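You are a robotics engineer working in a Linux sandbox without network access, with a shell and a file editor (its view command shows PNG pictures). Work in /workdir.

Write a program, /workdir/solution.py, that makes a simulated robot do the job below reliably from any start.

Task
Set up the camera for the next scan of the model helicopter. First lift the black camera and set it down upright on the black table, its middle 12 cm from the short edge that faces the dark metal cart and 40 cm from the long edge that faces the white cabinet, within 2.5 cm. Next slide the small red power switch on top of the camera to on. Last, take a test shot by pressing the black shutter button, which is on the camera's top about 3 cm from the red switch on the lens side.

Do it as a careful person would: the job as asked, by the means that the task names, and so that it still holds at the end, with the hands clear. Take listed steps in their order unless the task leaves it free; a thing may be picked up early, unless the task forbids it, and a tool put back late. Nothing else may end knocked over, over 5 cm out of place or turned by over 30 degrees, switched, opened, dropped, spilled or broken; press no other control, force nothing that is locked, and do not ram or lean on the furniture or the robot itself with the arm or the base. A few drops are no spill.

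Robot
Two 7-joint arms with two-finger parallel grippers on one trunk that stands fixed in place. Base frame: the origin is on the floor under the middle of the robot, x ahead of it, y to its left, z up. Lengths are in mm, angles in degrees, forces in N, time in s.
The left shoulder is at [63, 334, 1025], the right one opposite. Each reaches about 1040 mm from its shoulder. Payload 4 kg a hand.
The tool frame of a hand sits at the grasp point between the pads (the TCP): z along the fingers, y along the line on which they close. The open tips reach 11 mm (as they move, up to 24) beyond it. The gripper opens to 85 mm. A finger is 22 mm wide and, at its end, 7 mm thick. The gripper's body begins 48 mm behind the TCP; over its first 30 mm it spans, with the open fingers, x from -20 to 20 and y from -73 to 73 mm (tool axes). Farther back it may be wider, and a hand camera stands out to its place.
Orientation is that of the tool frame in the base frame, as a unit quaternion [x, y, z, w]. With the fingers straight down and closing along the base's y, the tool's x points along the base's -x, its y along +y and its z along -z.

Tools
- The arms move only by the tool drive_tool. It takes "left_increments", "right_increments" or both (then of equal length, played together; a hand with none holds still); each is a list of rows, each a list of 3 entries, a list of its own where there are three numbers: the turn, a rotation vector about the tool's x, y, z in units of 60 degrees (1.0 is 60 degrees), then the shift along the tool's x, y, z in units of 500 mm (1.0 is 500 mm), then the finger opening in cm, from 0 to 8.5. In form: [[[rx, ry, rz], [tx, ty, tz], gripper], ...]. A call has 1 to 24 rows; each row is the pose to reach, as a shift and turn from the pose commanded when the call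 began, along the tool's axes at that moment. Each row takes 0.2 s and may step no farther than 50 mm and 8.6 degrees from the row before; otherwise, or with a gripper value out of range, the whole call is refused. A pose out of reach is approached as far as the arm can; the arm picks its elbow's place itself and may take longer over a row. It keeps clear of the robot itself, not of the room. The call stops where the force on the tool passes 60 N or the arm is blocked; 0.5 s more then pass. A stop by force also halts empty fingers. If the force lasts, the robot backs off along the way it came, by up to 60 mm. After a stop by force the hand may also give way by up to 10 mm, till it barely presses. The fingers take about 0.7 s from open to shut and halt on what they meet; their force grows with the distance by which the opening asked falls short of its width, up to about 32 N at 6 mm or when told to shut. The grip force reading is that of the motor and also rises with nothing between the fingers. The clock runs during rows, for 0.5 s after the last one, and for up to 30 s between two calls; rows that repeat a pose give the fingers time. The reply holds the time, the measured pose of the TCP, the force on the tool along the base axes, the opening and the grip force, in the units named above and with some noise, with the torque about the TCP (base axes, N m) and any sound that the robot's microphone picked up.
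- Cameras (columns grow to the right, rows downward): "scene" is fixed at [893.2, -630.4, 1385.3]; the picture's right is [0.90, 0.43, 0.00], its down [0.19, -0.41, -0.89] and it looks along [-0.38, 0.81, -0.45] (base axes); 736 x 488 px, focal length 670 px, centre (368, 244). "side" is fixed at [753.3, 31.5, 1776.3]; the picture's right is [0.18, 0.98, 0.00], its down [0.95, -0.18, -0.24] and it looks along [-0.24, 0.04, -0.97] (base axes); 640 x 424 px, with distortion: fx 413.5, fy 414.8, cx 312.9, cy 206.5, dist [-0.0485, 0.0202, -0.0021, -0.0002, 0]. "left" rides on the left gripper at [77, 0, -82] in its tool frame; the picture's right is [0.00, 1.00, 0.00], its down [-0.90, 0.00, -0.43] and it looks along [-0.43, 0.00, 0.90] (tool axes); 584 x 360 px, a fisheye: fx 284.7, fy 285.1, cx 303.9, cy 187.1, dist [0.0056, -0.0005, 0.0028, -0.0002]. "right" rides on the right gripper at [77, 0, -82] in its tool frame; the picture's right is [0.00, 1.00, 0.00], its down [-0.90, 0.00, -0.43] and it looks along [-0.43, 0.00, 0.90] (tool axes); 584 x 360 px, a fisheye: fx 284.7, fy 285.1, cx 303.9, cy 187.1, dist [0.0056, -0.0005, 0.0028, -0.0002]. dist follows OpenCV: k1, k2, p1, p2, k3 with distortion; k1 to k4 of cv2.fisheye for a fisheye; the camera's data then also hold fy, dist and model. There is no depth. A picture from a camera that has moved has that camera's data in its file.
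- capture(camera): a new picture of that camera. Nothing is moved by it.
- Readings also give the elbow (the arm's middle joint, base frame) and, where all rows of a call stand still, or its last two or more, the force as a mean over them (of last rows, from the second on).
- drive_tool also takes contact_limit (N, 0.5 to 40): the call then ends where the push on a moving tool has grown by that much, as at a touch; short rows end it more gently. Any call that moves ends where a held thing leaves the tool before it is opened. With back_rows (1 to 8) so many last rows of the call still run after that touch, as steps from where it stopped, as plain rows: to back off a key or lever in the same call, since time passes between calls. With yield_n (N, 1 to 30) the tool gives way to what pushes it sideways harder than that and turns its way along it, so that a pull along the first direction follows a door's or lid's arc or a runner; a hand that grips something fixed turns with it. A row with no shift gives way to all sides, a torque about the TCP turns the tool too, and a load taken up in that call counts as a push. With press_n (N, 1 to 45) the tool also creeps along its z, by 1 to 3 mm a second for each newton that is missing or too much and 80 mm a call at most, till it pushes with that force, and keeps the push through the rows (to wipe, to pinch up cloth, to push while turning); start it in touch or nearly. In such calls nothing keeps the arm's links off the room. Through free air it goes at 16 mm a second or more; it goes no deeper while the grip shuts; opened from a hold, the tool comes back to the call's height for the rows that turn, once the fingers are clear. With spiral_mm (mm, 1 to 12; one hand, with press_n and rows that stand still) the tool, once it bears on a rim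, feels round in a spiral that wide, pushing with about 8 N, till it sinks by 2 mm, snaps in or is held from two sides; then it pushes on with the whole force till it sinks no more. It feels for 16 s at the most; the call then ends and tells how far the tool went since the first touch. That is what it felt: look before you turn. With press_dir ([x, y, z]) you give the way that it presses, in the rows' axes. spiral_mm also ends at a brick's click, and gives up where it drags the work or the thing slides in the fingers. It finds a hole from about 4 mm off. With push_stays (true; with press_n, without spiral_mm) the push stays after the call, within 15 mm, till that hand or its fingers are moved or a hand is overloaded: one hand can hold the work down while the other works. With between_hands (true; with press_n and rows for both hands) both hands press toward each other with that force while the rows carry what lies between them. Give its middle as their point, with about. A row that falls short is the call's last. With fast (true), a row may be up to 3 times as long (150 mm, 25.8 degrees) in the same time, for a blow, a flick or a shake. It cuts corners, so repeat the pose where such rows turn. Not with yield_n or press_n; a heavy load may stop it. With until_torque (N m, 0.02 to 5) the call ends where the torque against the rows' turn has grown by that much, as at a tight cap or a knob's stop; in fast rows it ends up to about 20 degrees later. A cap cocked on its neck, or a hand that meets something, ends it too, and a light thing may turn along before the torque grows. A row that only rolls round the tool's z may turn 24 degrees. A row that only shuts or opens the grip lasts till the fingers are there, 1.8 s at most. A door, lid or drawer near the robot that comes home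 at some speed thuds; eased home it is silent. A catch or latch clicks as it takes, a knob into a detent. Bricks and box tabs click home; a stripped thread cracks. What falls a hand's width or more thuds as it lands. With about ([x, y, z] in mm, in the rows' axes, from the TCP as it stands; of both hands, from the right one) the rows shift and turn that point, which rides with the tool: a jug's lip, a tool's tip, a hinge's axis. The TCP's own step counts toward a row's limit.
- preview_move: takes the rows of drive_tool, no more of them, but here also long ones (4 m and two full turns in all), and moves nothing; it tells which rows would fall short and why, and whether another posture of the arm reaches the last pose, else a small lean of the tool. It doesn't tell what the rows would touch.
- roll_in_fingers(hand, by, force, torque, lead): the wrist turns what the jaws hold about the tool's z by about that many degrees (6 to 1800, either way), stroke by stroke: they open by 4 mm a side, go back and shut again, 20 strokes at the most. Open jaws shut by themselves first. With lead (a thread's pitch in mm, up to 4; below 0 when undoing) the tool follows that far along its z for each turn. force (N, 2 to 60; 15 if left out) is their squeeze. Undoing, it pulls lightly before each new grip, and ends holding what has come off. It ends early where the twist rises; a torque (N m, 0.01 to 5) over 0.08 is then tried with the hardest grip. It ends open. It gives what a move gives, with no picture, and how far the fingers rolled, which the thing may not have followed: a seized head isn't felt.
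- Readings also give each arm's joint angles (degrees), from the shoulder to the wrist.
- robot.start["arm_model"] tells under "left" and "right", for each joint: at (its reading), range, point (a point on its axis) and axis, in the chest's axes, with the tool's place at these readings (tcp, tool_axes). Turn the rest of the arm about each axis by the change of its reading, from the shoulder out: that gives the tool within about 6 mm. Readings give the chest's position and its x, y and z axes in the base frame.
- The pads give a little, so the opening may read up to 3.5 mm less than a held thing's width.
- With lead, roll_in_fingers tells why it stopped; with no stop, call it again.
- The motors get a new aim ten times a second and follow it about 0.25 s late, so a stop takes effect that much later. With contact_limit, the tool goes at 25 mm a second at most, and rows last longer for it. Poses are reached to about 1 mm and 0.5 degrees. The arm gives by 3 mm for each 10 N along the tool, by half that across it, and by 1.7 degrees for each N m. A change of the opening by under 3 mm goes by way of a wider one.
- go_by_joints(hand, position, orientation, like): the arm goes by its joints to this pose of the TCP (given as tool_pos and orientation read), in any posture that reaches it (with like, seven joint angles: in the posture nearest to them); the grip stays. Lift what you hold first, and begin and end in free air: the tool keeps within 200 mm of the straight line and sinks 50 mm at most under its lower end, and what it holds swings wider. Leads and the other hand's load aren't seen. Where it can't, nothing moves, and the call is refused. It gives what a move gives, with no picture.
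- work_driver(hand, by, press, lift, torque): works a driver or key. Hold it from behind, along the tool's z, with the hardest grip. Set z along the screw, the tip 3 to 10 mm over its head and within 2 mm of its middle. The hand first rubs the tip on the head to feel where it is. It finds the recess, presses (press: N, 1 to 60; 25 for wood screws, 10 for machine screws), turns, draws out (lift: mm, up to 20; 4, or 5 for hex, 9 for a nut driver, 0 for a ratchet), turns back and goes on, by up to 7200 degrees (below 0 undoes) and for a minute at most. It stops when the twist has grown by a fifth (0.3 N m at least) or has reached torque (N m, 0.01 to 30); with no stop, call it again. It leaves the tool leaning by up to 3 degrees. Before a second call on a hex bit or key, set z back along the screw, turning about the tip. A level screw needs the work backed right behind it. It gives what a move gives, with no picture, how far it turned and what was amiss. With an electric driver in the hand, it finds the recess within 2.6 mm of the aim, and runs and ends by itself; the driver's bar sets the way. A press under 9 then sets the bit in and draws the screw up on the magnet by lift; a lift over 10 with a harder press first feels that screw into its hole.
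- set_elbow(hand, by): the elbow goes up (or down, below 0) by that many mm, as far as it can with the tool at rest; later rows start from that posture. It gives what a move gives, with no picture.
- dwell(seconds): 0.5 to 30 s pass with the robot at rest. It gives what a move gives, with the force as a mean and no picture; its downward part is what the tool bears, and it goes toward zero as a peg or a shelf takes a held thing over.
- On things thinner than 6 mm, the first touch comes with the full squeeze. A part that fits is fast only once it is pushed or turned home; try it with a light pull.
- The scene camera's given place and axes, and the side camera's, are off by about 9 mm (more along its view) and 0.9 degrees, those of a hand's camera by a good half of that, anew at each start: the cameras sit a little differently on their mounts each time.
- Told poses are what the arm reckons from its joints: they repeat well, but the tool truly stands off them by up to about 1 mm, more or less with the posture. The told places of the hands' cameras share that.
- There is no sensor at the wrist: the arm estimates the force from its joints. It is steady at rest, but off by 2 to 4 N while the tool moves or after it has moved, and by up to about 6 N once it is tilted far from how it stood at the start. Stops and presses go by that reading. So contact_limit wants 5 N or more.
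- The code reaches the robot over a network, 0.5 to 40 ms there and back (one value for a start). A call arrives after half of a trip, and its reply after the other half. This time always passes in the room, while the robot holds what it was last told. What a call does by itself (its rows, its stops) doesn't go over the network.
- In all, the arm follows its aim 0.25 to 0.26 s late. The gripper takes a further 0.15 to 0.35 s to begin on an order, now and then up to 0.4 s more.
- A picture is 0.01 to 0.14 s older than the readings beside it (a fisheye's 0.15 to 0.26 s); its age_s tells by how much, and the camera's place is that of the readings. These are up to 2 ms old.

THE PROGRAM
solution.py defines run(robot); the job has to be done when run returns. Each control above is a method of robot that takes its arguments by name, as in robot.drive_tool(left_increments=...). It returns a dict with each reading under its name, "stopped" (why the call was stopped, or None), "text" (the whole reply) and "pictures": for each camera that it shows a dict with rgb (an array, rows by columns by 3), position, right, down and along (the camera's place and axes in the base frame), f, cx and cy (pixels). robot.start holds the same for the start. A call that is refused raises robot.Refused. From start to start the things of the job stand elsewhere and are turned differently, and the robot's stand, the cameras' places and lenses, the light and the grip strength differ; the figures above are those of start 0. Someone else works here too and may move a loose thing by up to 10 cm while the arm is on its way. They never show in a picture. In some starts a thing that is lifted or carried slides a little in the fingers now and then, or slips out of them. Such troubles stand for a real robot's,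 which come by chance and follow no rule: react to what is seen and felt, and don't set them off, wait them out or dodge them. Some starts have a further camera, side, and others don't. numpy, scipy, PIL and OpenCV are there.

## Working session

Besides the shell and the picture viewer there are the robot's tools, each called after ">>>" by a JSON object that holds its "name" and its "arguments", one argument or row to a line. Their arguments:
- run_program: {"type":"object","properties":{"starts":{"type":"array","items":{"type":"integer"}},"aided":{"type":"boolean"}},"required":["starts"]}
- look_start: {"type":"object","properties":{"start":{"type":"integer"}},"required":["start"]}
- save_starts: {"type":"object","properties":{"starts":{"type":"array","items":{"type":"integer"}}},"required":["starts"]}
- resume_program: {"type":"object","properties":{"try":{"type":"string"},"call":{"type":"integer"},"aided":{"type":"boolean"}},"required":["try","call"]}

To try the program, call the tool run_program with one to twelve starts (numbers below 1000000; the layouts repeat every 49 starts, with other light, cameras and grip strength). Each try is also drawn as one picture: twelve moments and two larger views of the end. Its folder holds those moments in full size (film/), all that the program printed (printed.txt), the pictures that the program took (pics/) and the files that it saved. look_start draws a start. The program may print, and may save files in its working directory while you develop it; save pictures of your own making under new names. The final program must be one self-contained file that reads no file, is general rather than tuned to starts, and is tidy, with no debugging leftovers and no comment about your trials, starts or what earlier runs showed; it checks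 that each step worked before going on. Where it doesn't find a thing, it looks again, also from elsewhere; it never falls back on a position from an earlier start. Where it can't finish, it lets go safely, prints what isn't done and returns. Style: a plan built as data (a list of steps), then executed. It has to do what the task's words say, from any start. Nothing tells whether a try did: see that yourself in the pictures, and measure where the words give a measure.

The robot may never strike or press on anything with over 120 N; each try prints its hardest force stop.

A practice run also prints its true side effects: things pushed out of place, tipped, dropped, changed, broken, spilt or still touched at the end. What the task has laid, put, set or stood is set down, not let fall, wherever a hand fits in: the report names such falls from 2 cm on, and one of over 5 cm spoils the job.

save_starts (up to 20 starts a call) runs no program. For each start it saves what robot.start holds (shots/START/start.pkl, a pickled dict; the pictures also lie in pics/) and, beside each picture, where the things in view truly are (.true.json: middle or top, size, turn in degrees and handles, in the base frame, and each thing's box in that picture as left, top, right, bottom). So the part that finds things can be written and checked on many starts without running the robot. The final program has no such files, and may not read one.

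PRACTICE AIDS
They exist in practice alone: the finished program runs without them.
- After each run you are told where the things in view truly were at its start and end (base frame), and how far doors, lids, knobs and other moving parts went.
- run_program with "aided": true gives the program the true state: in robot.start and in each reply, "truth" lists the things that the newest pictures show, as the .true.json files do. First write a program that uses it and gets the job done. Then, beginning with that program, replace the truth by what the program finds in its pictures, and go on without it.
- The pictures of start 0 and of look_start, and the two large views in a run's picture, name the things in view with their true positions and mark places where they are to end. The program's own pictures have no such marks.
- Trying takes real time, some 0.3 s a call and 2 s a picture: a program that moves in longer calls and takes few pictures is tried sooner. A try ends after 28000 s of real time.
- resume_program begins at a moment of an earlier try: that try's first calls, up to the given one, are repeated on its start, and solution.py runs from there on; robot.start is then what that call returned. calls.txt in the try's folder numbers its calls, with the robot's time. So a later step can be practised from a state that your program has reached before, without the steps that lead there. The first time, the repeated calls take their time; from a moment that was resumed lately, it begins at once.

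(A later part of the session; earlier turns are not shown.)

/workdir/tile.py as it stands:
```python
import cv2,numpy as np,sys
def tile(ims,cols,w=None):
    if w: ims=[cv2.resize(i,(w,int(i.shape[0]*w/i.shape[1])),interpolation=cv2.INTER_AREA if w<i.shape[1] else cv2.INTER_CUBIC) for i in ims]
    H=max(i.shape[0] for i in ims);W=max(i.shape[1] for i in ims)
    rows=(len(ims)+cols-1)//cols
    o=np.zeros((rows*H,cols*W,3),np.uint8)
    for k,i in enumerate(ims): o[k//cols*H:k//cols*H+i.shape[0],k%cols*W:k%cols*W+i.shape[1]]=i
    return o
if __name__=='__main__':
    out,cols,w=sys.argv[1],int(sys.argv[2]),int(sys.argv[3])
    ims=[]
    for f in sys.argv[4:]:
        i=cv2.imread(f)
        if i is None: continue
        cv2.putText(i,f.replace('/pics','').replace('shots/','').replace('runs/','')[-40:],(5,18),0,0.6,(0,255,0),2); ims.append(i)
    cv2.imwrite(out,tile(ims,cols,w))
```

>>> {"name": "resume_program", "arguments": {
  "try": "runs/011_start1",
  "call": 22,
  "aided": true
}}

```text
start 1: the program ran to its end; ended at 78 s after 52 calls; force stops 0; side effects: rock was pushed out of place; picture: runs/012_start1/film.png
truly, at the start (base frame, mm): camera middle [702.0, 90.0, 804.0], turned 11.0 degrees; black table top [868.0, 935.0, 750.0], turned -90.0 degrees; camera power switch middle [670.0, 138.0, 843.0], slid to 0.0 (shut 0.0, open 10.0); shutter button middle [678.0, 103.0, 839.0], slid to -0.0 (shut 0.0, open 2.0); lens flap middle [730.0, 19.0, 900.0], turned to 170.0 degrees (shut 0.0, open 170.0); battery lid latch middle [624.0, 96.0, 806.0], slid to 0.0 (shut 0.0, open 14.0); battery lid middle [646.0, 107.0, 827.0], turned to -0.0 degrees (shut 0.0, open 110.0)
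truly, at the end (base frame, mm): camera middle [891.0, 68.0, 804.0], turned 44.0 degrees; black table top [868.0, 935.0, 750.0], turned -90.0 degrees; camera power switch middle [845.0, 83.0, 843.0], slid to 10.0 (shut 0.0, open 10.0); shutter button middle [864.0, 66.0, 839.0], slid to -0.0 (shut 0.0, open 2.0); battery lid middle [834.0, 51.0, 827.0], turned to -0.0 degrees (shut 0.0, open 110.0); battery lid latch middle [822.0, 30.0, 806.0], slid to 0.0 (shut 0.0, open 14.0); lens flap middle [953.0, 24.0, 899.0], turned to 169.8 degrees (shut 0.0, open 170.0); mode dial middle [901.0, 135.0, 844.0], turned to 0.0 degrees (shut 0.0, open 120.0); zoom ring middle [918.0, 60.0, 800.0], turned to 0.0 degrees (shut 0.0, open 70.0); lower rotor middle [878.0, 399.0, 918.0], turned to -3.8 degrees (shut 0.0, open 360.0); upper rotor middle [882.0, 397.0, 949.0], turned to -180.4 degrees (shut 0.0, open 360.0); model helicopter middle [872.0, 401.0, 891.0], turned -67.0 degrees; rotor switch middle [894.0, 415.0, 890.0], slid to 0.0 (shut 0.0, open 12.0); wooden board middle [857.0, 406.0, 768.0], turned -91.0 degrees; black tray middle [857.0, 406.0, 772.0], turned -91.0 degrees
truly, parts that move: camera power switch slides from 0 (shut) to 10 (open) mm: 0 at the start, 0 to 10 on the way, 10 at the end; shutter button slides from 0 (shut) to 2 (open) mm: -0 at the start, -0 to 1.5 on the way, -0 at the end; lens flap turns from 0 (shut) to 170 (open) degrees: 170 at the start, 169.8 to 170 on the way, 169.8 at the end; battery lid latch slides from 0 (shut) to 14 (open) mm: 0 at the start, 0 to 0 on the way, 0 at the end; battery lid turns from 0 (shut) to 110 (open) degrees: -0 at the start, -0 to -0 on the way, -0 at the end; mode dial turns from 0 (shut) to 120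 (open) degrees: 0 at the start, 0 to 0 on the way, 0 at the end; zoom ring turns from 0 (shut) to 70 (open) degrees: 0 at the start, 0 to 0 on the way, 0 at the end; upper rotor turns from 0 (shut) to 360 (open) degrees: 0 at the start, -180.4 to 0 on the way, -180.4 at the end
 err [-0.4 -0.  -2.8] aerr 0.2 F [-1.2, -0.5, -1.6] T [0.28, -0.32, -0.52] w 0.0 30.3 q [ -4.  80. -66.  63. -72. -17. 137.] el [ 472. -368. 1103.] stop None []
t 66.2 p [847.4  58.1 862.4] err [-0.5  0.3 -2.1] aerr 0.2 F [-1.1, -0.4, -1.2] T [0.34, -0.39, -0.41] w 0.0 31.0 q [ -4.  80. -66.  63. -72. -17. 136.] el [ 472. -368. 1102.] stop None []
93 0.2 [-1.31, -0.15, -1.44]
t 67.4 p [847.6  58.1 861.5] err [-0.3  0.3 -2. ] aerr 0.1 F [-1.2, -0.1, -0.8] T [0.31, -0.29, -0.41] w 0.0 31.1 q [ -4.  80. -66.  63. -72. -17. 136.] el [ 472. -368. 1101.] stop None []
    ['heard: click']
92 1.0 [-1.34, -0.4, -0.71]
t 68.5 p [847.6  58.  860.9] err [-0.3  0.2 -1.6] aerr 0.3 F [-2.4, -0.1, 0.6] T [0.2, -0.31, -0.49] w 0.0 30.4 q [ -4.  80. -66.  63. -71. -17. 136.] el [ 472. -368. 1100.] stop None []
91 1.5 [-2.06, -0.14, 0.03]
t 69.7 p [847.5  58.  860.8] err [-0.4  0.2 -0.7] aerr 0.2 F [-3.0, -0.1, 2.4] T [0.16, -0.28, -0.51] w 0.0 31.4 q [ -4.  80. -66.  63. -71. -17. 136.] el [ 472. -368. 1100.] stop None []
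90 1.5 [-3.12, -0.34, 2.17]
t 70.8 p [847.5  58.  860.7] err [-0.4  0.2  0.2] aerr 0.4 F [-3.4, -0.6, 2.9] T [0.23, -0.28, -0.52] w 0.0 31.0 q [ -4.  80. -66.  63. -71. -17. 136.] el [ 472. -368. 1100.] stop None []
89 1.5 [-3.31, -0.49, 2.98]
t 72.0 p [847.5  58.  860.7] err [-0.4  0.2  1.2] aerr 0.4 F [-3.5, -0.6, 4.3] T [0.2, -0.29, -0.52] w 0.0 31.0 q [ -4.  81. -66.  63. -70. -17. 135.] el [ 472. -368. 1099.] stop None []
88 1.5 [-3.55, -0.62, 4.09]
t 73.1 p [847.5  57.9 860.6] err [-0.4  0.1  2.1] aerr 0.4 F [-3.4, -0.7, 5.6] T [0.18, -0.21, -0.48] w 0.0 31.1 q [ -4.  81. -66.  64. -70. -17. 135.] el [ 472. -369. 1099.] stop None []
87 1.5 [-3.54, -0.8, 5.49]
t 74.3 p [847.5  57.9 860.6] err [-0.4  0.1  3.1] aerr 0.5 F [-3.5, -1.1, 6.5] T [0.17, -0.2, -0.5] w 0.0 30.7 q [ -4.  81. -66.  64. -70. -17. 135.] el [ 473. -369. 1099.] stop None []
86 1.5 [-3.61, -1.2, 6.35]
t 75.4 p [847.5  57.9 860.5] err [-0.4  0.1  4. ] aerr 0.5 F [-3.8, -1.5, 7.5] T [0.18, -0.21, -0.46] w 0.0 31.0 q [ -4.  81. -66.  64. -70. -17. 135.] el [ 473. -369. 1098.] stop None []
85 1.5 [-3.95, -1.66, 7.29]
t 77.0 p [846.7  56.3 880.1] err [ 0.3 -0.2 -1.4] aerr 0.2 F [-1.1, -1.4, -3.1] T [0.47, -0.24, -0.31] w 0.0 30.7 q [ -4.  78. -66.  64. -76. -18. 139.] el [ 469. -370. 1114.] stop None []
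t 77.9 p [811.2  26.3 910.2] err [-0.8  0.4 -1.3] aerr 0.2 F [-1.3, -0.2, -1.0] T [0.21, -0.14, -0.3] w 0.0 30.1 q [-11.  74. -68.  75. -67. -21. 129.] el [ 455. -414. 1144.] stop None []
```

```bash
cd /workdir; ls; ls runs; cat runs/012_start1/printed.txt | head -60; ls runs/012_start1 runs/012_start1/film; cat runs/012_start1/calls.txt
```

```text
an1.py
an2.py
an3.py
an4.py
e1.py
e2.py
e3.py
e4.py
e5.py
e6.py
e7.py
kin.py
lib0.py
m1.py
m2.py
m3.py
m4.py
pics
runs
shots
solution.py
start0
tab.py
tile.py
v
vis.py
002_start1
004_start2
005_start2
006_start2
007_start23
007_start28
007_start8
008_start2
009_start2
010_start20
011_start1
012_start1
t 40.4 p [857.6  97.3 861.7] err [ 0.   0.4 -1. ] aerr 0.1 F [-2.0, -1.1, -12.6] T [0.56, -0.03, -0.48] w 55.9 41.0 q [ -4. 103. -94.  63. -20. -20. 120.] el [ 470. -373.  939.] stop None []
t 42.5 p [858.   96.4 855.1] err [0. 0. 0.] aerr 0.0 F [-0.9, -1.3, -6.8] T [0.26, 0.05, -0.28] w 55.9 40.8 q [ -4. 104. -95.  63. -19. -20. 122.] el [ 468. -373.  930.] stop stopped in row 6 (right hand): the force on the tool changed by as much as was asked; the commanded pose now lies on the row's line, as far along as the tool got []
    ["stopped in row 6 (right hand): the force on the tool changed by as much as was asked; the commanded pose now lies on the row's line, as far along as the tool got"]
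t 44.5 p [858.   96.7 852.1] err [ 0.   0.3 -3. ] aerr 0.2 F [-2.8, -1.3, -1.3] T [0.22, -0.14, -0.46] w 74.5 0.0 q [ -4. 104. -95.  63. -19. -19. 122.] el [ 468. -372.  928.] stop None []
t 45.8 p [825.   67.7 877.4] err [-0.4  0.6 -2.8] aerr 0.1 F [-2.4, -0.7, -0.7] T [0.28, -0.27, -0.47] w 74.5 0.0 q [-10. 103. -94.  75. -19. -26. 120.] el [ 463. -416.  938.] stop None []
[887.   69.9 750. ] -48.30324751743509
t 47.3 p [807.3  91.5 894.3] err [-0.   0.2 -2.2] aerr 0.2 F [-0.8, -1.1, -2.3] T [0.32, -0.23, -0.32] w 74.5 0.0 q [ -3.  78. -70.  70. -61. -25. 124.] el [ 469. -361. 1118.] stop None []
    ['heard: thud']
t 49.0 p [807.3  91.4 894.5] err [-0.   0.1 -2. ] aerr 0.2 F [-1.8, 0.0, -0.6] T [0.13, -0.27, -0.54] w 0.0 30.6 q [ -3.  78. -70.  70. -62. -25. 125.] el [ 469. -361. 1119.] stop None []
t 51.8 p [813.2  96.2 860.4] err [-0.1 -0.4 -1.6] aerr 0.1 F [-2.6, -0.8, -1.1] T [0.26, -0.21, -0.5] w 0.0 30.7 q [ -2.  82. -70.  68. -57. -24. 123.] el [ 475. -354. 1091.] stop None []
t 53.7 p [814.9  94.6 859.6] err [-0.4  0.2 -2.4] aerr 0.2 F [-1.5, -0.1, -2.2] T [0.12, -0.23, -0.6] w 0.0 30.6 q [ -2.  82. -70.  68. -57. -24. 123.] el [ 475. -355. 1091.] stop None []
-66 4.5 [887.0, 70.0, 804.0] [-1.18, -0.39, -1.78]
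t 54.8 p [816.5  92.9 859.7] err [-0.1 -0.  -2.3] aerr 0.2 F [-1.2, -0.2, -2.1] T [0.3, -0.14, -0.5] w 0.0 30.6 q [ -2.  82. -69.  68. -57. -24. 123.] el [ 475. -356. 1092.] stop None []
-64 6.0 [887.0, 70.0, 804.0] [-1.84, -0.35, -1.38]
t 56.0 p [817.8  91.4 859.6] err [-0.1 -0.  -2.4] aerr 0.2 F [-1.5, -0.6, -0.9] T [0.23, -0.16, -0.5] w 0.0 30.1 q [ -2.  82. -69.  68. -58. -23. 124.] el [ 475. -356. 1093.] stop None []
    ['heard: click']
-62 10.0 [887.0, 70.0, 804.0] [-1.6, -0.3, -1.37]
t 57.1 p [819.1  90.3 859.7] err [-0.2  0.4 -2.3] aerr 0.2 F [-2.1, -0.6, -1.6] T [0.4, -0.08, -0.42] w 0.0 30.2 q [ -2.  81. -69.  68. -58. -23. 124.] el [ 474. -356. 1094.] stop None []
-60 10.0 [887.0, 70.0, 804.0] [-2.1, -0.81, -0.89]
t 58.3 p [820.1  89.3 860.2] err [-0.5  0.9 -1.8] aerr 0.2 F [-3.9, 0.9, -0.5] T [0.29, -0.22, -0.59] w 0.0 30.5 q [ -2.  81. -69.  67. -59. -22. 124.] el [ 474. -357. 1095.] stop None []
-58 10.0 [887.0, 70.0, 804.0] [-3.79, 0.73, -1.04]
t 59.4 p [822.2  86.6 859.6] err [ 0.3 -0.3 -2.4] aerr 0.2 F [-2.8, -1.1, -0.6] T [0.18, -0.3, -0.59] w 0.0 30.8 q [ -2.  81. -68.  67. -59. -22. 125.] el [ 474. -358. 1095.] stop None []
-56 10.0 [890.0, 68.0, 804.0] [-3.23, -0.45, -0.48]
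t 60.6 p [822.6  86.1 859.9] err [-0.7  0.7 -2.1] aerr 0.2 F [-3.2, 1.6, -0.1] T [0.05, -0.25, -0.73] w 0.0 30.1 q [ -3.  81. -68.  67. -60. -22. 125.] el [ 474. -358. 1096.] stop None []
-54 10.0 [890.0, 68.0, 804.0] [-3.47, 0.21, -0.57]
t 61.8 p [823.8  84.8 861. ] err [-0.8  0.9 -1. ] aerr 0.2 F [-4.3, 1.9, 0.7] T [0.09, -0.13, -0.61] w 0.0 30.0 q [ -3.  81. -68.  67. -60. -22. 125.] el [ 474. -358. 1097.] stop None []
-52 10.0 [891.0, 67.0, 804.0] [-4.18, 1.65, 0.58]
t 62.5 p [819.3  89.1 859.7] err [ 0.  -0.8 -2.3] aerr 0.1 F [-2.0, -1.0, 0.3] T [0.27, -0.19, -0.46] w 0.0 30.8 q [ -2.  81. -68.  68. -58. -22. 124.] el [ 474. -356. 1095.] stop None []
t 63.4 p [817.   89.1 875. ] err [-0.8  0.5 -2.5] aerr 0.1 F [-2.0, -0.4, -2.2] T [0.32, -0.24, -0.46] w 0.0 30.5 q [ -3.  80. -69.  68. -61. -23. 126.] el [ 472. -358. 1105.] stop None []
t 64.3 p [845.9  56.7 875.4] err [-0.5  0.2 -2.1] aerr 0.1 F [-2.2, -0.2, -1.8] T [0.28, -0.16, -0.57] w 0.0 30.4 q [ -4.  79. -66.  64. -74. -18. 138.] el [ 470. -370. 1110.] stop None []
t 65.1 p [847.5  57.8 864.7] err [-0.4 -0.  -2.8] aerr 0.2 F [-1.2, -0.5, -1.6] T [0.28, -0.32, -0.52] w 0.0 30.3 q [ -4.  80. -66.  63. -72. -17. 137.] el [ 472. -368. 1103.] stop None []
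t 66.2 p [847.4  58.1 862.4] err [-0.5  0.3 -2.1] aerr 0.2 F [-1.1, -0.4, -1.2] T [0.34, -0.39, -0.41] w 0.0 31.0 q [ -4.  80. -66.  63. -72. -17. 136.] el [ 472. -368. 1102.] stop None []
93 0.2 [-1.31, -0.15, -1.44]
t 67.4 p [847.6  58.1 861.5] err [-0.3  0.3 -2. ] aerr 0.1 F [-1.2, -0.1, -0.8] T [0.31, -0.29, -0.41] w 0.0 31.1 q [ -4.  80. -66.  63. -72. -17. 136.] el [ 472. -368. 1101.] stop None []
    ['heard: click']
92 1.0 [-1.34, -0.4, -0.71]
t 68.5 p [847.6  58.  860.9] err [-0.3  0.2 -1.6] aerr 0.3 F [-2.4, -0.1, 0.6] T [0.2, -0.31, -0.49] w 0.0 30.4 q [ -4.  80. -66.  63. -71. -17. 136.] el [ 472. -368. 1100.] stop None []
91 1.5 [-2.06, -0.14, 0.03]
t 69.7 p [847.5  58.  860.8] err [-0.4  0.2 -0.7] aerr 0.2 F [-3.0, -0.1, 2.4] T [0.16, -0.28, -0.51] w 0.0 31.4 q [ -4.  80. -66.  63. -71. -17. 136.] el [ 472. -368. 1100.] stop None []
90 1.5 [-3.12, -0.34, 2.17]
t 70.8 p [847.5  58.  860.7] err [-0.4  0.2  0.2] aerr 0.4 F [-3.4, -0.6, 2.9] T [0.23, -0.28, -0.52] w 0.0 31.0 q [ -4.  80. -66.  63. -71. -17. 136.] el [ 472. -368. 1100.] stop None []
89 1.5 [-3.31, -0.49, 2.98]
t 72.0 p [847.5  58.  860.7] err [-0.4  0.2  1.2] aerr 0.4 F [-3.5, -0.6, 4.3] T [0.2, -0.29, -0.52] w 0.0 31.0 q [ -4.  81. -66.  63. -70. -17. 135.] el [ 472. -368. 1099.] stop None []
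88 1.5 [-3.55, -0.62, 4.09]
t 73.1 p [847.5  57.9 860.6] err [-0.4  0.1  2.1] aerr 0.4 F [-3.4, -0.7, 5.6] T [0.18, -0.21, -0.48] w 0.0 31.1 q [ -4.  81. -66.  64. -70. -17. 135.] el [ 472. -369. 1099.] stop None []
87 1.5 [-3.54, -0.8, 5.49]
t 74.3 p [847.5  57.9 860.6] err [-0.4  0.1  3.1] aerr 0.5 F [-3.5, -1.1, 6.5] T [0.17, -0.2, -0.5] w 0.0 30.7 q [ -4.  81. -66.  64. -70. -17. 135.] el [ 473. -369. 1099.] stop None []
86 1.5 [-3.61, -1.2, 6.35]
t 75.4 p [847.5  57.9 860.5] err [-0.4  0.1  4. ] aerr 0.5 F [-3.8, -1.5, 7.5] T [0.18, -0.21, -0.46] w 0.0 31.0 q [ -4.  81. -66.  64. -70. -17. 135.] el [ 473. -369. 1098.] stop None []
85 1.5 [-3.95, -1.66, 7.29]
t 77.0 p [846.7  56.3 880.1] err [ 0.3 -0.2 -1.4] aerr 0.2 F [-1.1, -1.4, -3.1] T [0.47, -0.24, -0.31] w 0.0 30.7 q [ -4.  78. -66.  64. -76. -18. 139.] el [ 469. -370. 1114.] stop None []
t 77.9 p [811.2  26.3 910.2] err [-0.8  0.4 -1.3] aerr 0.2 F [-1.3, -0.2, -1.0] T [0.21, -0.14, -0.3] w 0.0 30.1 q [-11.  74. -68.  75. -67. -21. 129.] el [ 455. -414. 1144.] stop None []
runs/012_start1:
calls.txt
film
film.png
pics
printed.txt
solution.py

runs/012_start1/film:
00_0s.png
01_12s.png
02_18s.png
03_30s.png
04_35s.png
05_40s.png
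06_46s.png
07_52s.png
08_57s.png
09_69s.png
10_74s.png
11_78s.png
1 1.9 s drive_tool
2 11.7 s go_by_joints
3 13.8 s go_by_joints
4 14.9 s drive_tool
5 15.7 s drive_tool
6 17.8 s drive_tool
7 19.4 s drive_tool
8 21.1 s drive_tool
9 21.1 s capture
10 23.9 s drive_tool
11 25.4 s drive_tool
12 25.4 s capture
13 27.4 s go_by_joints
14 30.0 s dwell
15 30.0 s capture
16 31.2 s go_by_joints
17 33.7 s dwell
18 33.7 s capture
19 35.4 s go_by_joints
20 37.9 s dwell
21 37.9 s capture
22 39.3 s go_by_joints
23 40.4 s drive_tool
24 42.5 s drive_tool
25 44.5 s drive_tool
26 45.8 s drive_tool
27 45.8 s capture
28 47.3 s drive_tool
29 49.0 s drive_tool
30 49.0 s capture
31 51.8 s drive_tool
32 51.8 s capture
33 53.7 s drive_tool
34 53.7 s capture
35 54.8 s drive_tool
36 54.8 s capture
37 56.0 s drive_tool
38 56.0 s capture
39 57.1 s drive_tool
40 57.1 s capture
41 58.3 s drive_tool
42 58.3 s capture
43 59.4 s drive_tool
44 59.5 s capture
45 60.6 s drive_tool
46 60.6 s capture
47 61.8 s drive_tool
48 61.8 s capture
49 62.5 s drive_tool
50 63.4 s drive_tool
51 64.3 s drive_tool
52 65.1 s drive_tool
53 65.1 s capture
54 66.2 s drive_tool
55 66.2 s capture
56 67.4 s drive_tool
57 67.4 s capture
58 68.5 s drive_tool
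59 68.5 s capture
60 69.7 s drive_tool
61 69.7 s capture
62 70.8 s drive_tool
63 70.8 s capture
64 72.0 s drive_tool
65 72.0 s capture
66 73.1 s drive_tool
67 73.1 s capture
68 74.3 s drive_tool
69 74.3 s capture
70 75.4 s drive_tool
71 75.5 s capture
72 77.0 s drive_tool
73 77.9 s drive_tool
74 77.9 s capture
```

```bash
cd /workdir; cat lib0.py; echo ------; cat e7.py; echo -----; cat e6.py
```

```text
import numpy as np, cv2, pickle, json
from scipy.spatial.transform import Rotation as Rot
np.set_printoptions(precision=1, suppress=True, linewidth=200)

def unit(v):
    v=np.asarray(v,float); return v/np.linalg.norm(v)
def Rz(a): return Rot.from_euler('z',a,degrees=True).as_matrix()
def Ry(a): return Rot.from_euler('y',a,degrees=True).as_matrix()
def Rx(a): return Rot.from_euler('x',a,degrees=True).as_matrix()
def attitude(az,tilt,roll=0):
    """fingers lean by tilt toward azimuth az; roll 0: hand camera on the upper side"""
    return Rz(az)@Ry(-tilt)@np.diag([1.,-1,-1])@Rz(roll)
class Arm:
    def __init__(s,robot,hand):
        s.robot,s.hand=robot,hand; s.last=robot.start; s.grip=85; s.sync()
    def pose(s):
        return np.array(s.last[s.hand+'_tool_pos'],float),Rot.from_quat(s.last[s.hand+'_orientation']).as_matrix()
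    def sync(s): s.p,s.R=s.pose()
    def rows(s,poses,grip):
        return [[(Rot.from_matrix(s.R.T@R).as_rotvec(degrees=True)/60).tolist(),(s.R.T@(p-s.p)/500).tolist(),grip/10] for p,R in poses]
    def move(s,p=None,R=None,grip=None,step=45,turn=8,hold=0,verbose=True,**kw):
        p=s.p if p is None else np.asarray(p,float); R=s.R if R is None else R
        if grip is not None: s.grip=grip
        rv=Rot.from_matrix(s.R.T@R).as_rotvec()
        n=max(1,int(np.ceil(max(np.linalg.norm(p-s.p)/step,np.degrees(np.linalg.norm(rv))/turn))))
        poses=[(s.p+(p-s.p)*k/n,s.R@Rot.from_rotvec(rv*k/n).as_matrix()) for k in range(1,n+1)]+[(p,R)]*hold
        while poses:
            ch,poses=poses[:24],poses[24:]
            s.last=s.robot.drive_tool(**{s.hand+'_increments':s.rows(ch,s.grip)},**kw)
            if s.last['stopped']:
                s.sync(); break
            if 'out of reach' in s.last['text']:
                s.show(); s.sync(); raise RuntimeError('short')
            s.p,s.R=ch[-1]
        if verbose: s.show()
        return s.last
    def show(s):
        p,R=s.pose(); r=s.last; h=s.hand
        print('t',r['time'],'p',p,'err',p-s.p,'aerr %.1f'%np.degrees(Rot.from_matrix(R.T@s.R).magnitude()),'F',r[h+'_wrist_force'],'T',r[h+'_torque'],'w',r[h+'_gripper_width'],r[h+'_grasp_force'],'q',np.round(r[h+'_joint angles']),'el',np.round(r[h+'_elbow']),'stop',r['stopped'],list(r.get('pictures',{})))
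        ex=[l for l in r['text'].split('\n') if not l.startswith(('left_','right_','chest','time')) and 'joints allow' not in l]
        if ex: print('   ',ex)
    def joints(s,p,R,like=None):
        kw={} if like is None else {'like':list(like)}
        s.last=s.robot.go_by_joints(hand=s.hand,position=list(map(float,p)),orientation=Rot.from_matrix(R).as_quat().tolist(),**kw)
        s.p,s.R=np.asarray(p,float),R; s.show()
def things(r): return {t['name']:t for t in r['truth']} if isinstance(r['truth'],list) else r['truth']
def truth(robot,cam='right'):
    T=things(robot.capture(camera=cam))
    return T
def campose(T):
    c=np.array(T['camera']['centre'])
    A=[];B=[]
    for n,uv in (('camera',(0,0)),('mode dial',(-41.2,53.9)),('shutter button',(-17.1,-21.2)),('battery lid latch',(-20.6,-75.2)),('lens flap',(75.3,14.2)),('zoom ring',(25.2,14.2))):
        if n in T: A.append(uv);B.append(T[n]['centre'][:2])
    A=np.array(A,float);B=np.array(B,float); a=A-A.mean(0);b=B-B.mean(0)
    yaw=np.degrees(np.arctan2((a[:,0]*b[:,1]-a[:,1]*b[:,0]).sum(),(a*b).sum()))
    o=B.mean(0)-Rz(yaw)[:2,:2]@A.mean(0)
    return np.array([*o,750.]),yaw
SH=np.array([60,-330,1025.]);L1,L2,L3=420.9,314.4,309.6
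def srs(p,R,sw):
    W=p-L3*R[:,2]; d=np.linalg.norm(W-SH); n=(W-SH)/d
    if d>L1+L2-1: return None
    a=(L1**2-L2**2+d*d)/(2*d); r=np.sqrt(L1**2-a*a)
    up=np.array([0,0,1.])-n*n[2]; up/=np.linalg.norm(up); rt=np.cross(n,up)
    s=np.radians(sw); E=SH+a*n+r*(np.cos(s)*up+np.sin(s)*rt)
    return E,W
def ik(p,R,sw,flip=1,phi=180):
    E,W=srs(p,R,sw); a=(E-SH)/L1; f=(W-E)/L2; D=np.degrees
    q1,q2=D(np.arctan2(a[1],a[0])),D(np.arccos(a[2])); R2=Rz(q1)@Ry(q2); g=R2.T@f
    q3,q4=-D(np.arctan2(g[1],g[0])),D(np.arccos(g[2])); m=(R2@Rz(-q3)@Ry(q4)).T@R@Rz(-phi)
    q6=flip*D(np.arccos(m[2,2])); q5=-D(np.arctan2(flip*m[1,2],flip*m[0,2])); q7=-D(np.arctan2(flip*m[2,1],-flip*m[2,0]))
    return np.array([q1,q2,q3,q4,q5,q6,q7])
------
def run(robot):
    a=Arm(robot,'right'); a.grip=0
    a.move(a.p-[0,0,28],step=10); a.move(a.p-[0,0,12],step=2,contact_limit=6)
    a.move(grip=74); a.move(a.p-a.R[:,2]*45+[0,0,15],step=15)
    T=truth(robot); o,yaw=campose(T); print(o,yaw)
    R=attitude(yaw+90,60)
    def edge(u,v,h): return o+Rz(yaw)@[u,v,h]-24*R[:,2]+11*R[:,0]
    a.move(edge(-69,-30,125),R); a.move(grip=0); robot.capture(camera='right')
    a.move(edge(-69,-22,90.5),step=8,contact_limit=6); robot.capture(camera='right')
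    for u in np.arange(-66,-51,2):
        a.move(edge(u,-22,90.5),hold=2); T=truth(robot); print(u,T['camera power switch']['now'],T['camera']['centre'],a.last.get('right_mean force'))
    a.move(edge(-60,-22,90.5)); a.move(edge(-60,-24,106)); a.move(edge(-17,-24,106)); a.move(edge(-17,-22,96)); robot.capture(camera='right')
    for h in np.arange(93,84,-1):
        a.move(edge(-17,-22,h),hold=2); T=truth(robot); print(h,T['shutter button']['now'],a.last.get('right_mean force'))
    a.move(edge(-17,-24,110)); a.move(edge(-17,-70,140)); T=truth(robot)
-----
def run(robot):
    T=things(robot.start); o,yaw=campose(T); print(o,yaw); corner=np.array(T['black table']['top'])-[417.5,985,0]
    l=Arm(robot,'left'); r=Rz(45); s=np.array([60,330,0]); l.move(s+r@(l.p-s),r@l.R); a=Arm(robot,'right')
    th=77
    def tcp(o,yaw,lift=0,v=16,h=100.5,u=-39,tip=20):
        R=attitude(yaw+90,th); return o+Rz(yaw)@[u,v,h+lift]-R[:,2]*tip,R
    p,R=tcp(o,yaw); hi=p-R[:,2]*80+[0,0,120]; a.joints(hi,R,ik(hi,R,50,-1)); 
    pre=p-R[:,2]*70+[0,0,20]; a.joints(pre,R,ik(pre,R,85,-1)); a.move(grip=74)
    a.move(p-R[:,2]*40); a.move(p,step=15,contact_limit=8); a.move(grip=0)
    a.move(*tcp(o,yaw,15),step=8); print(truth(robot)['camera'])
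    a.move(*tcp(corner+[250,75,0],-60,15),step=15,turn=3)
    a.move(*tcp(corner+[300,70,0],-48,35),step=15,turn=3); print(truth(robot)['camera'])
    def dw(t=2):
        a.last=robot.dwell(seconds=t); a.show()
    for x,y in ((380,70),(420,80),(430,100),(436,120),(450,125),(465,130)):
        p,R=tcp(corner+[x,y,0],-48,35); a.joints(p,R,ik(p,R,92,-1)); dw(); print(truth(robot)['camera'])
        if x==436: robot.capture(camera='scene'); robot.capture(camera='side')
```

View /workdir/runs/012_start1/film.png

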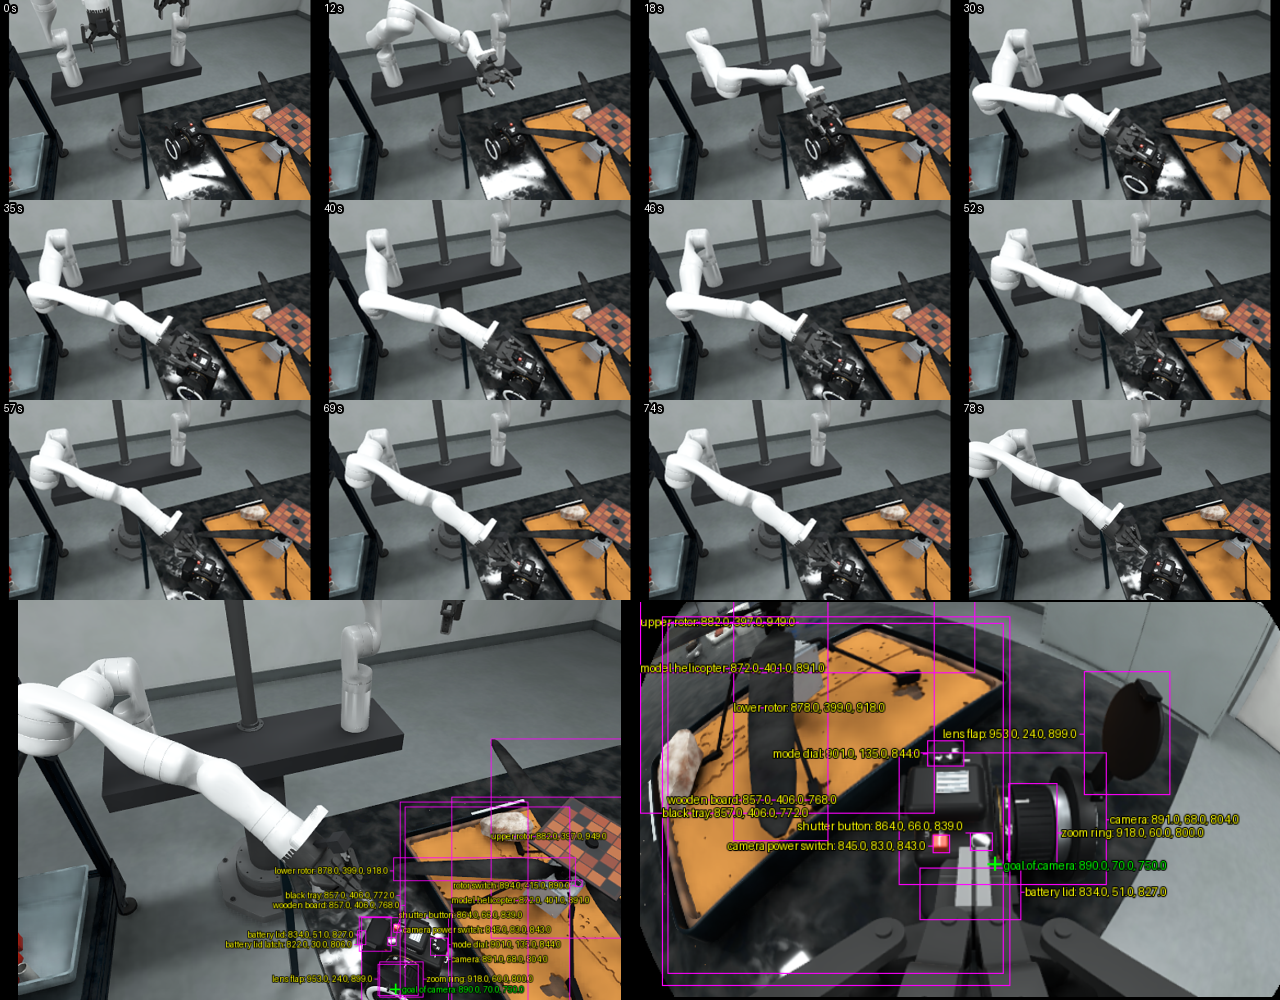

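```bash
cd /workdir; ls runs/012_start1/pics | head -20; python3 tile.py v/t.png 2 700 runs/012_start1/film/05_40s.png runs/012_start1/film/06_46s.png runs/012_start1/film/07_52s.png runs/012_start1/film/11_78s.png runs/012_start1/pics/027_right.png runs/012_start1/pics/030_right.png; cat shots/1/pics/000_scene.true.json 2>/dev/null | head -c 3000; ls shots/1 shots/1/pics
```

```text
035_right.json
035_right.png
038_right.json
038_right.png
041_right.json
041_right.png
043_right.json
043_right.png
045_right.json
045_right.png
047_right.json
047_right.png
050_right.json
050_right.png
052_right.json
052_right.png
054_right.json
054_right.png
056_right.json
056_right.png
{"time_s": 0.0, "things": [{"name": "camera", "centre": [702.0, 90.0, 804.0], "size": [140.0, 134.0, 108.0], "yaw": 11.0, "tilt": 0, "foot_top_z": [750.0, 858.0], "box": [381, 304, 481, 392]}, {"name": "black table", "top": [868.0, 935.0, 750.0], "size": [1930.0, 795.0], "yaw": -90.0}, {"name": "camera power switch", "centre": [670.0, 138.0, 843.0], "handles": [[670.0, 138.0, 844.0]], "moves": "slides", "axis": [0.19, -0.98, 0.0], "now": 0.0, "shut_open": [0.0, 10.0], "box": [441, 301, 449, 309]}, {"name": "shutter button", "centre": [678.0, 103.0, 839.0], "handles": [[678.0, 103.0, 841.0]], "moves": "slides", "axis": [0.0, 0.0, -1.0], "now": -0.0, "shut_open": [0.0, 2.0], "box": [424, 311, 432, 318]}, {"name": "lens flap", "centre": [730.0, 19.0, 900.0], "handles": [[730.0, 18.0, 936.0]], "moves": "turns", "axis": [-0.98, -0.19, 0.0], "pivot": [729.0, 24.0, 853.0], "now": 170.0, "shut_open": [0.0, 170.0], "box": [381, 306, 405, 349]}, {"name": "battery lid latch", "centre": [624.0, 96.0, 806.0], "handles": [[618.0, 97.0, 799.0]], "moves": "slides", "axis": [-0.19, 0.98, 0.0], "now": 0.0, "shut_open": [0.0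, 14.0]}, {"name": "battery lid", "centre": [646.0, 107.0, 827.0], "handles": [[652.0, 77.0, 829.0]], "moves": "turns", "axis": [-0.98, -0.19, 0.0], "pivot": [640.0, 137.0, 812.0], "now": -0.0, "shut_open": [0.0, 110.0], "box": [403, 292, 440, 321]}]}shots/1:
pics
start.pkl

shots/1/pics:
000_left.json
000_left.png
000_left.true.json
000_right.json
000_right.png
000_right.true.json
000_scene.json
000_scene.png
000_scene.true.json
000_side.json
000_side.png
000_side.true.json[ WARN:0@0.038] global loadsave.cpp:275 findDecoder imread_('runs/012_start1/pics/027_right.png'): can't open/read file: check file path/integrity
[ WARN:0@0.038] global loadsave.cpp:275 findDecoder imread_('runs/012_start1/pics/030_right.png'): can't open/read file: check file path/integrity
```

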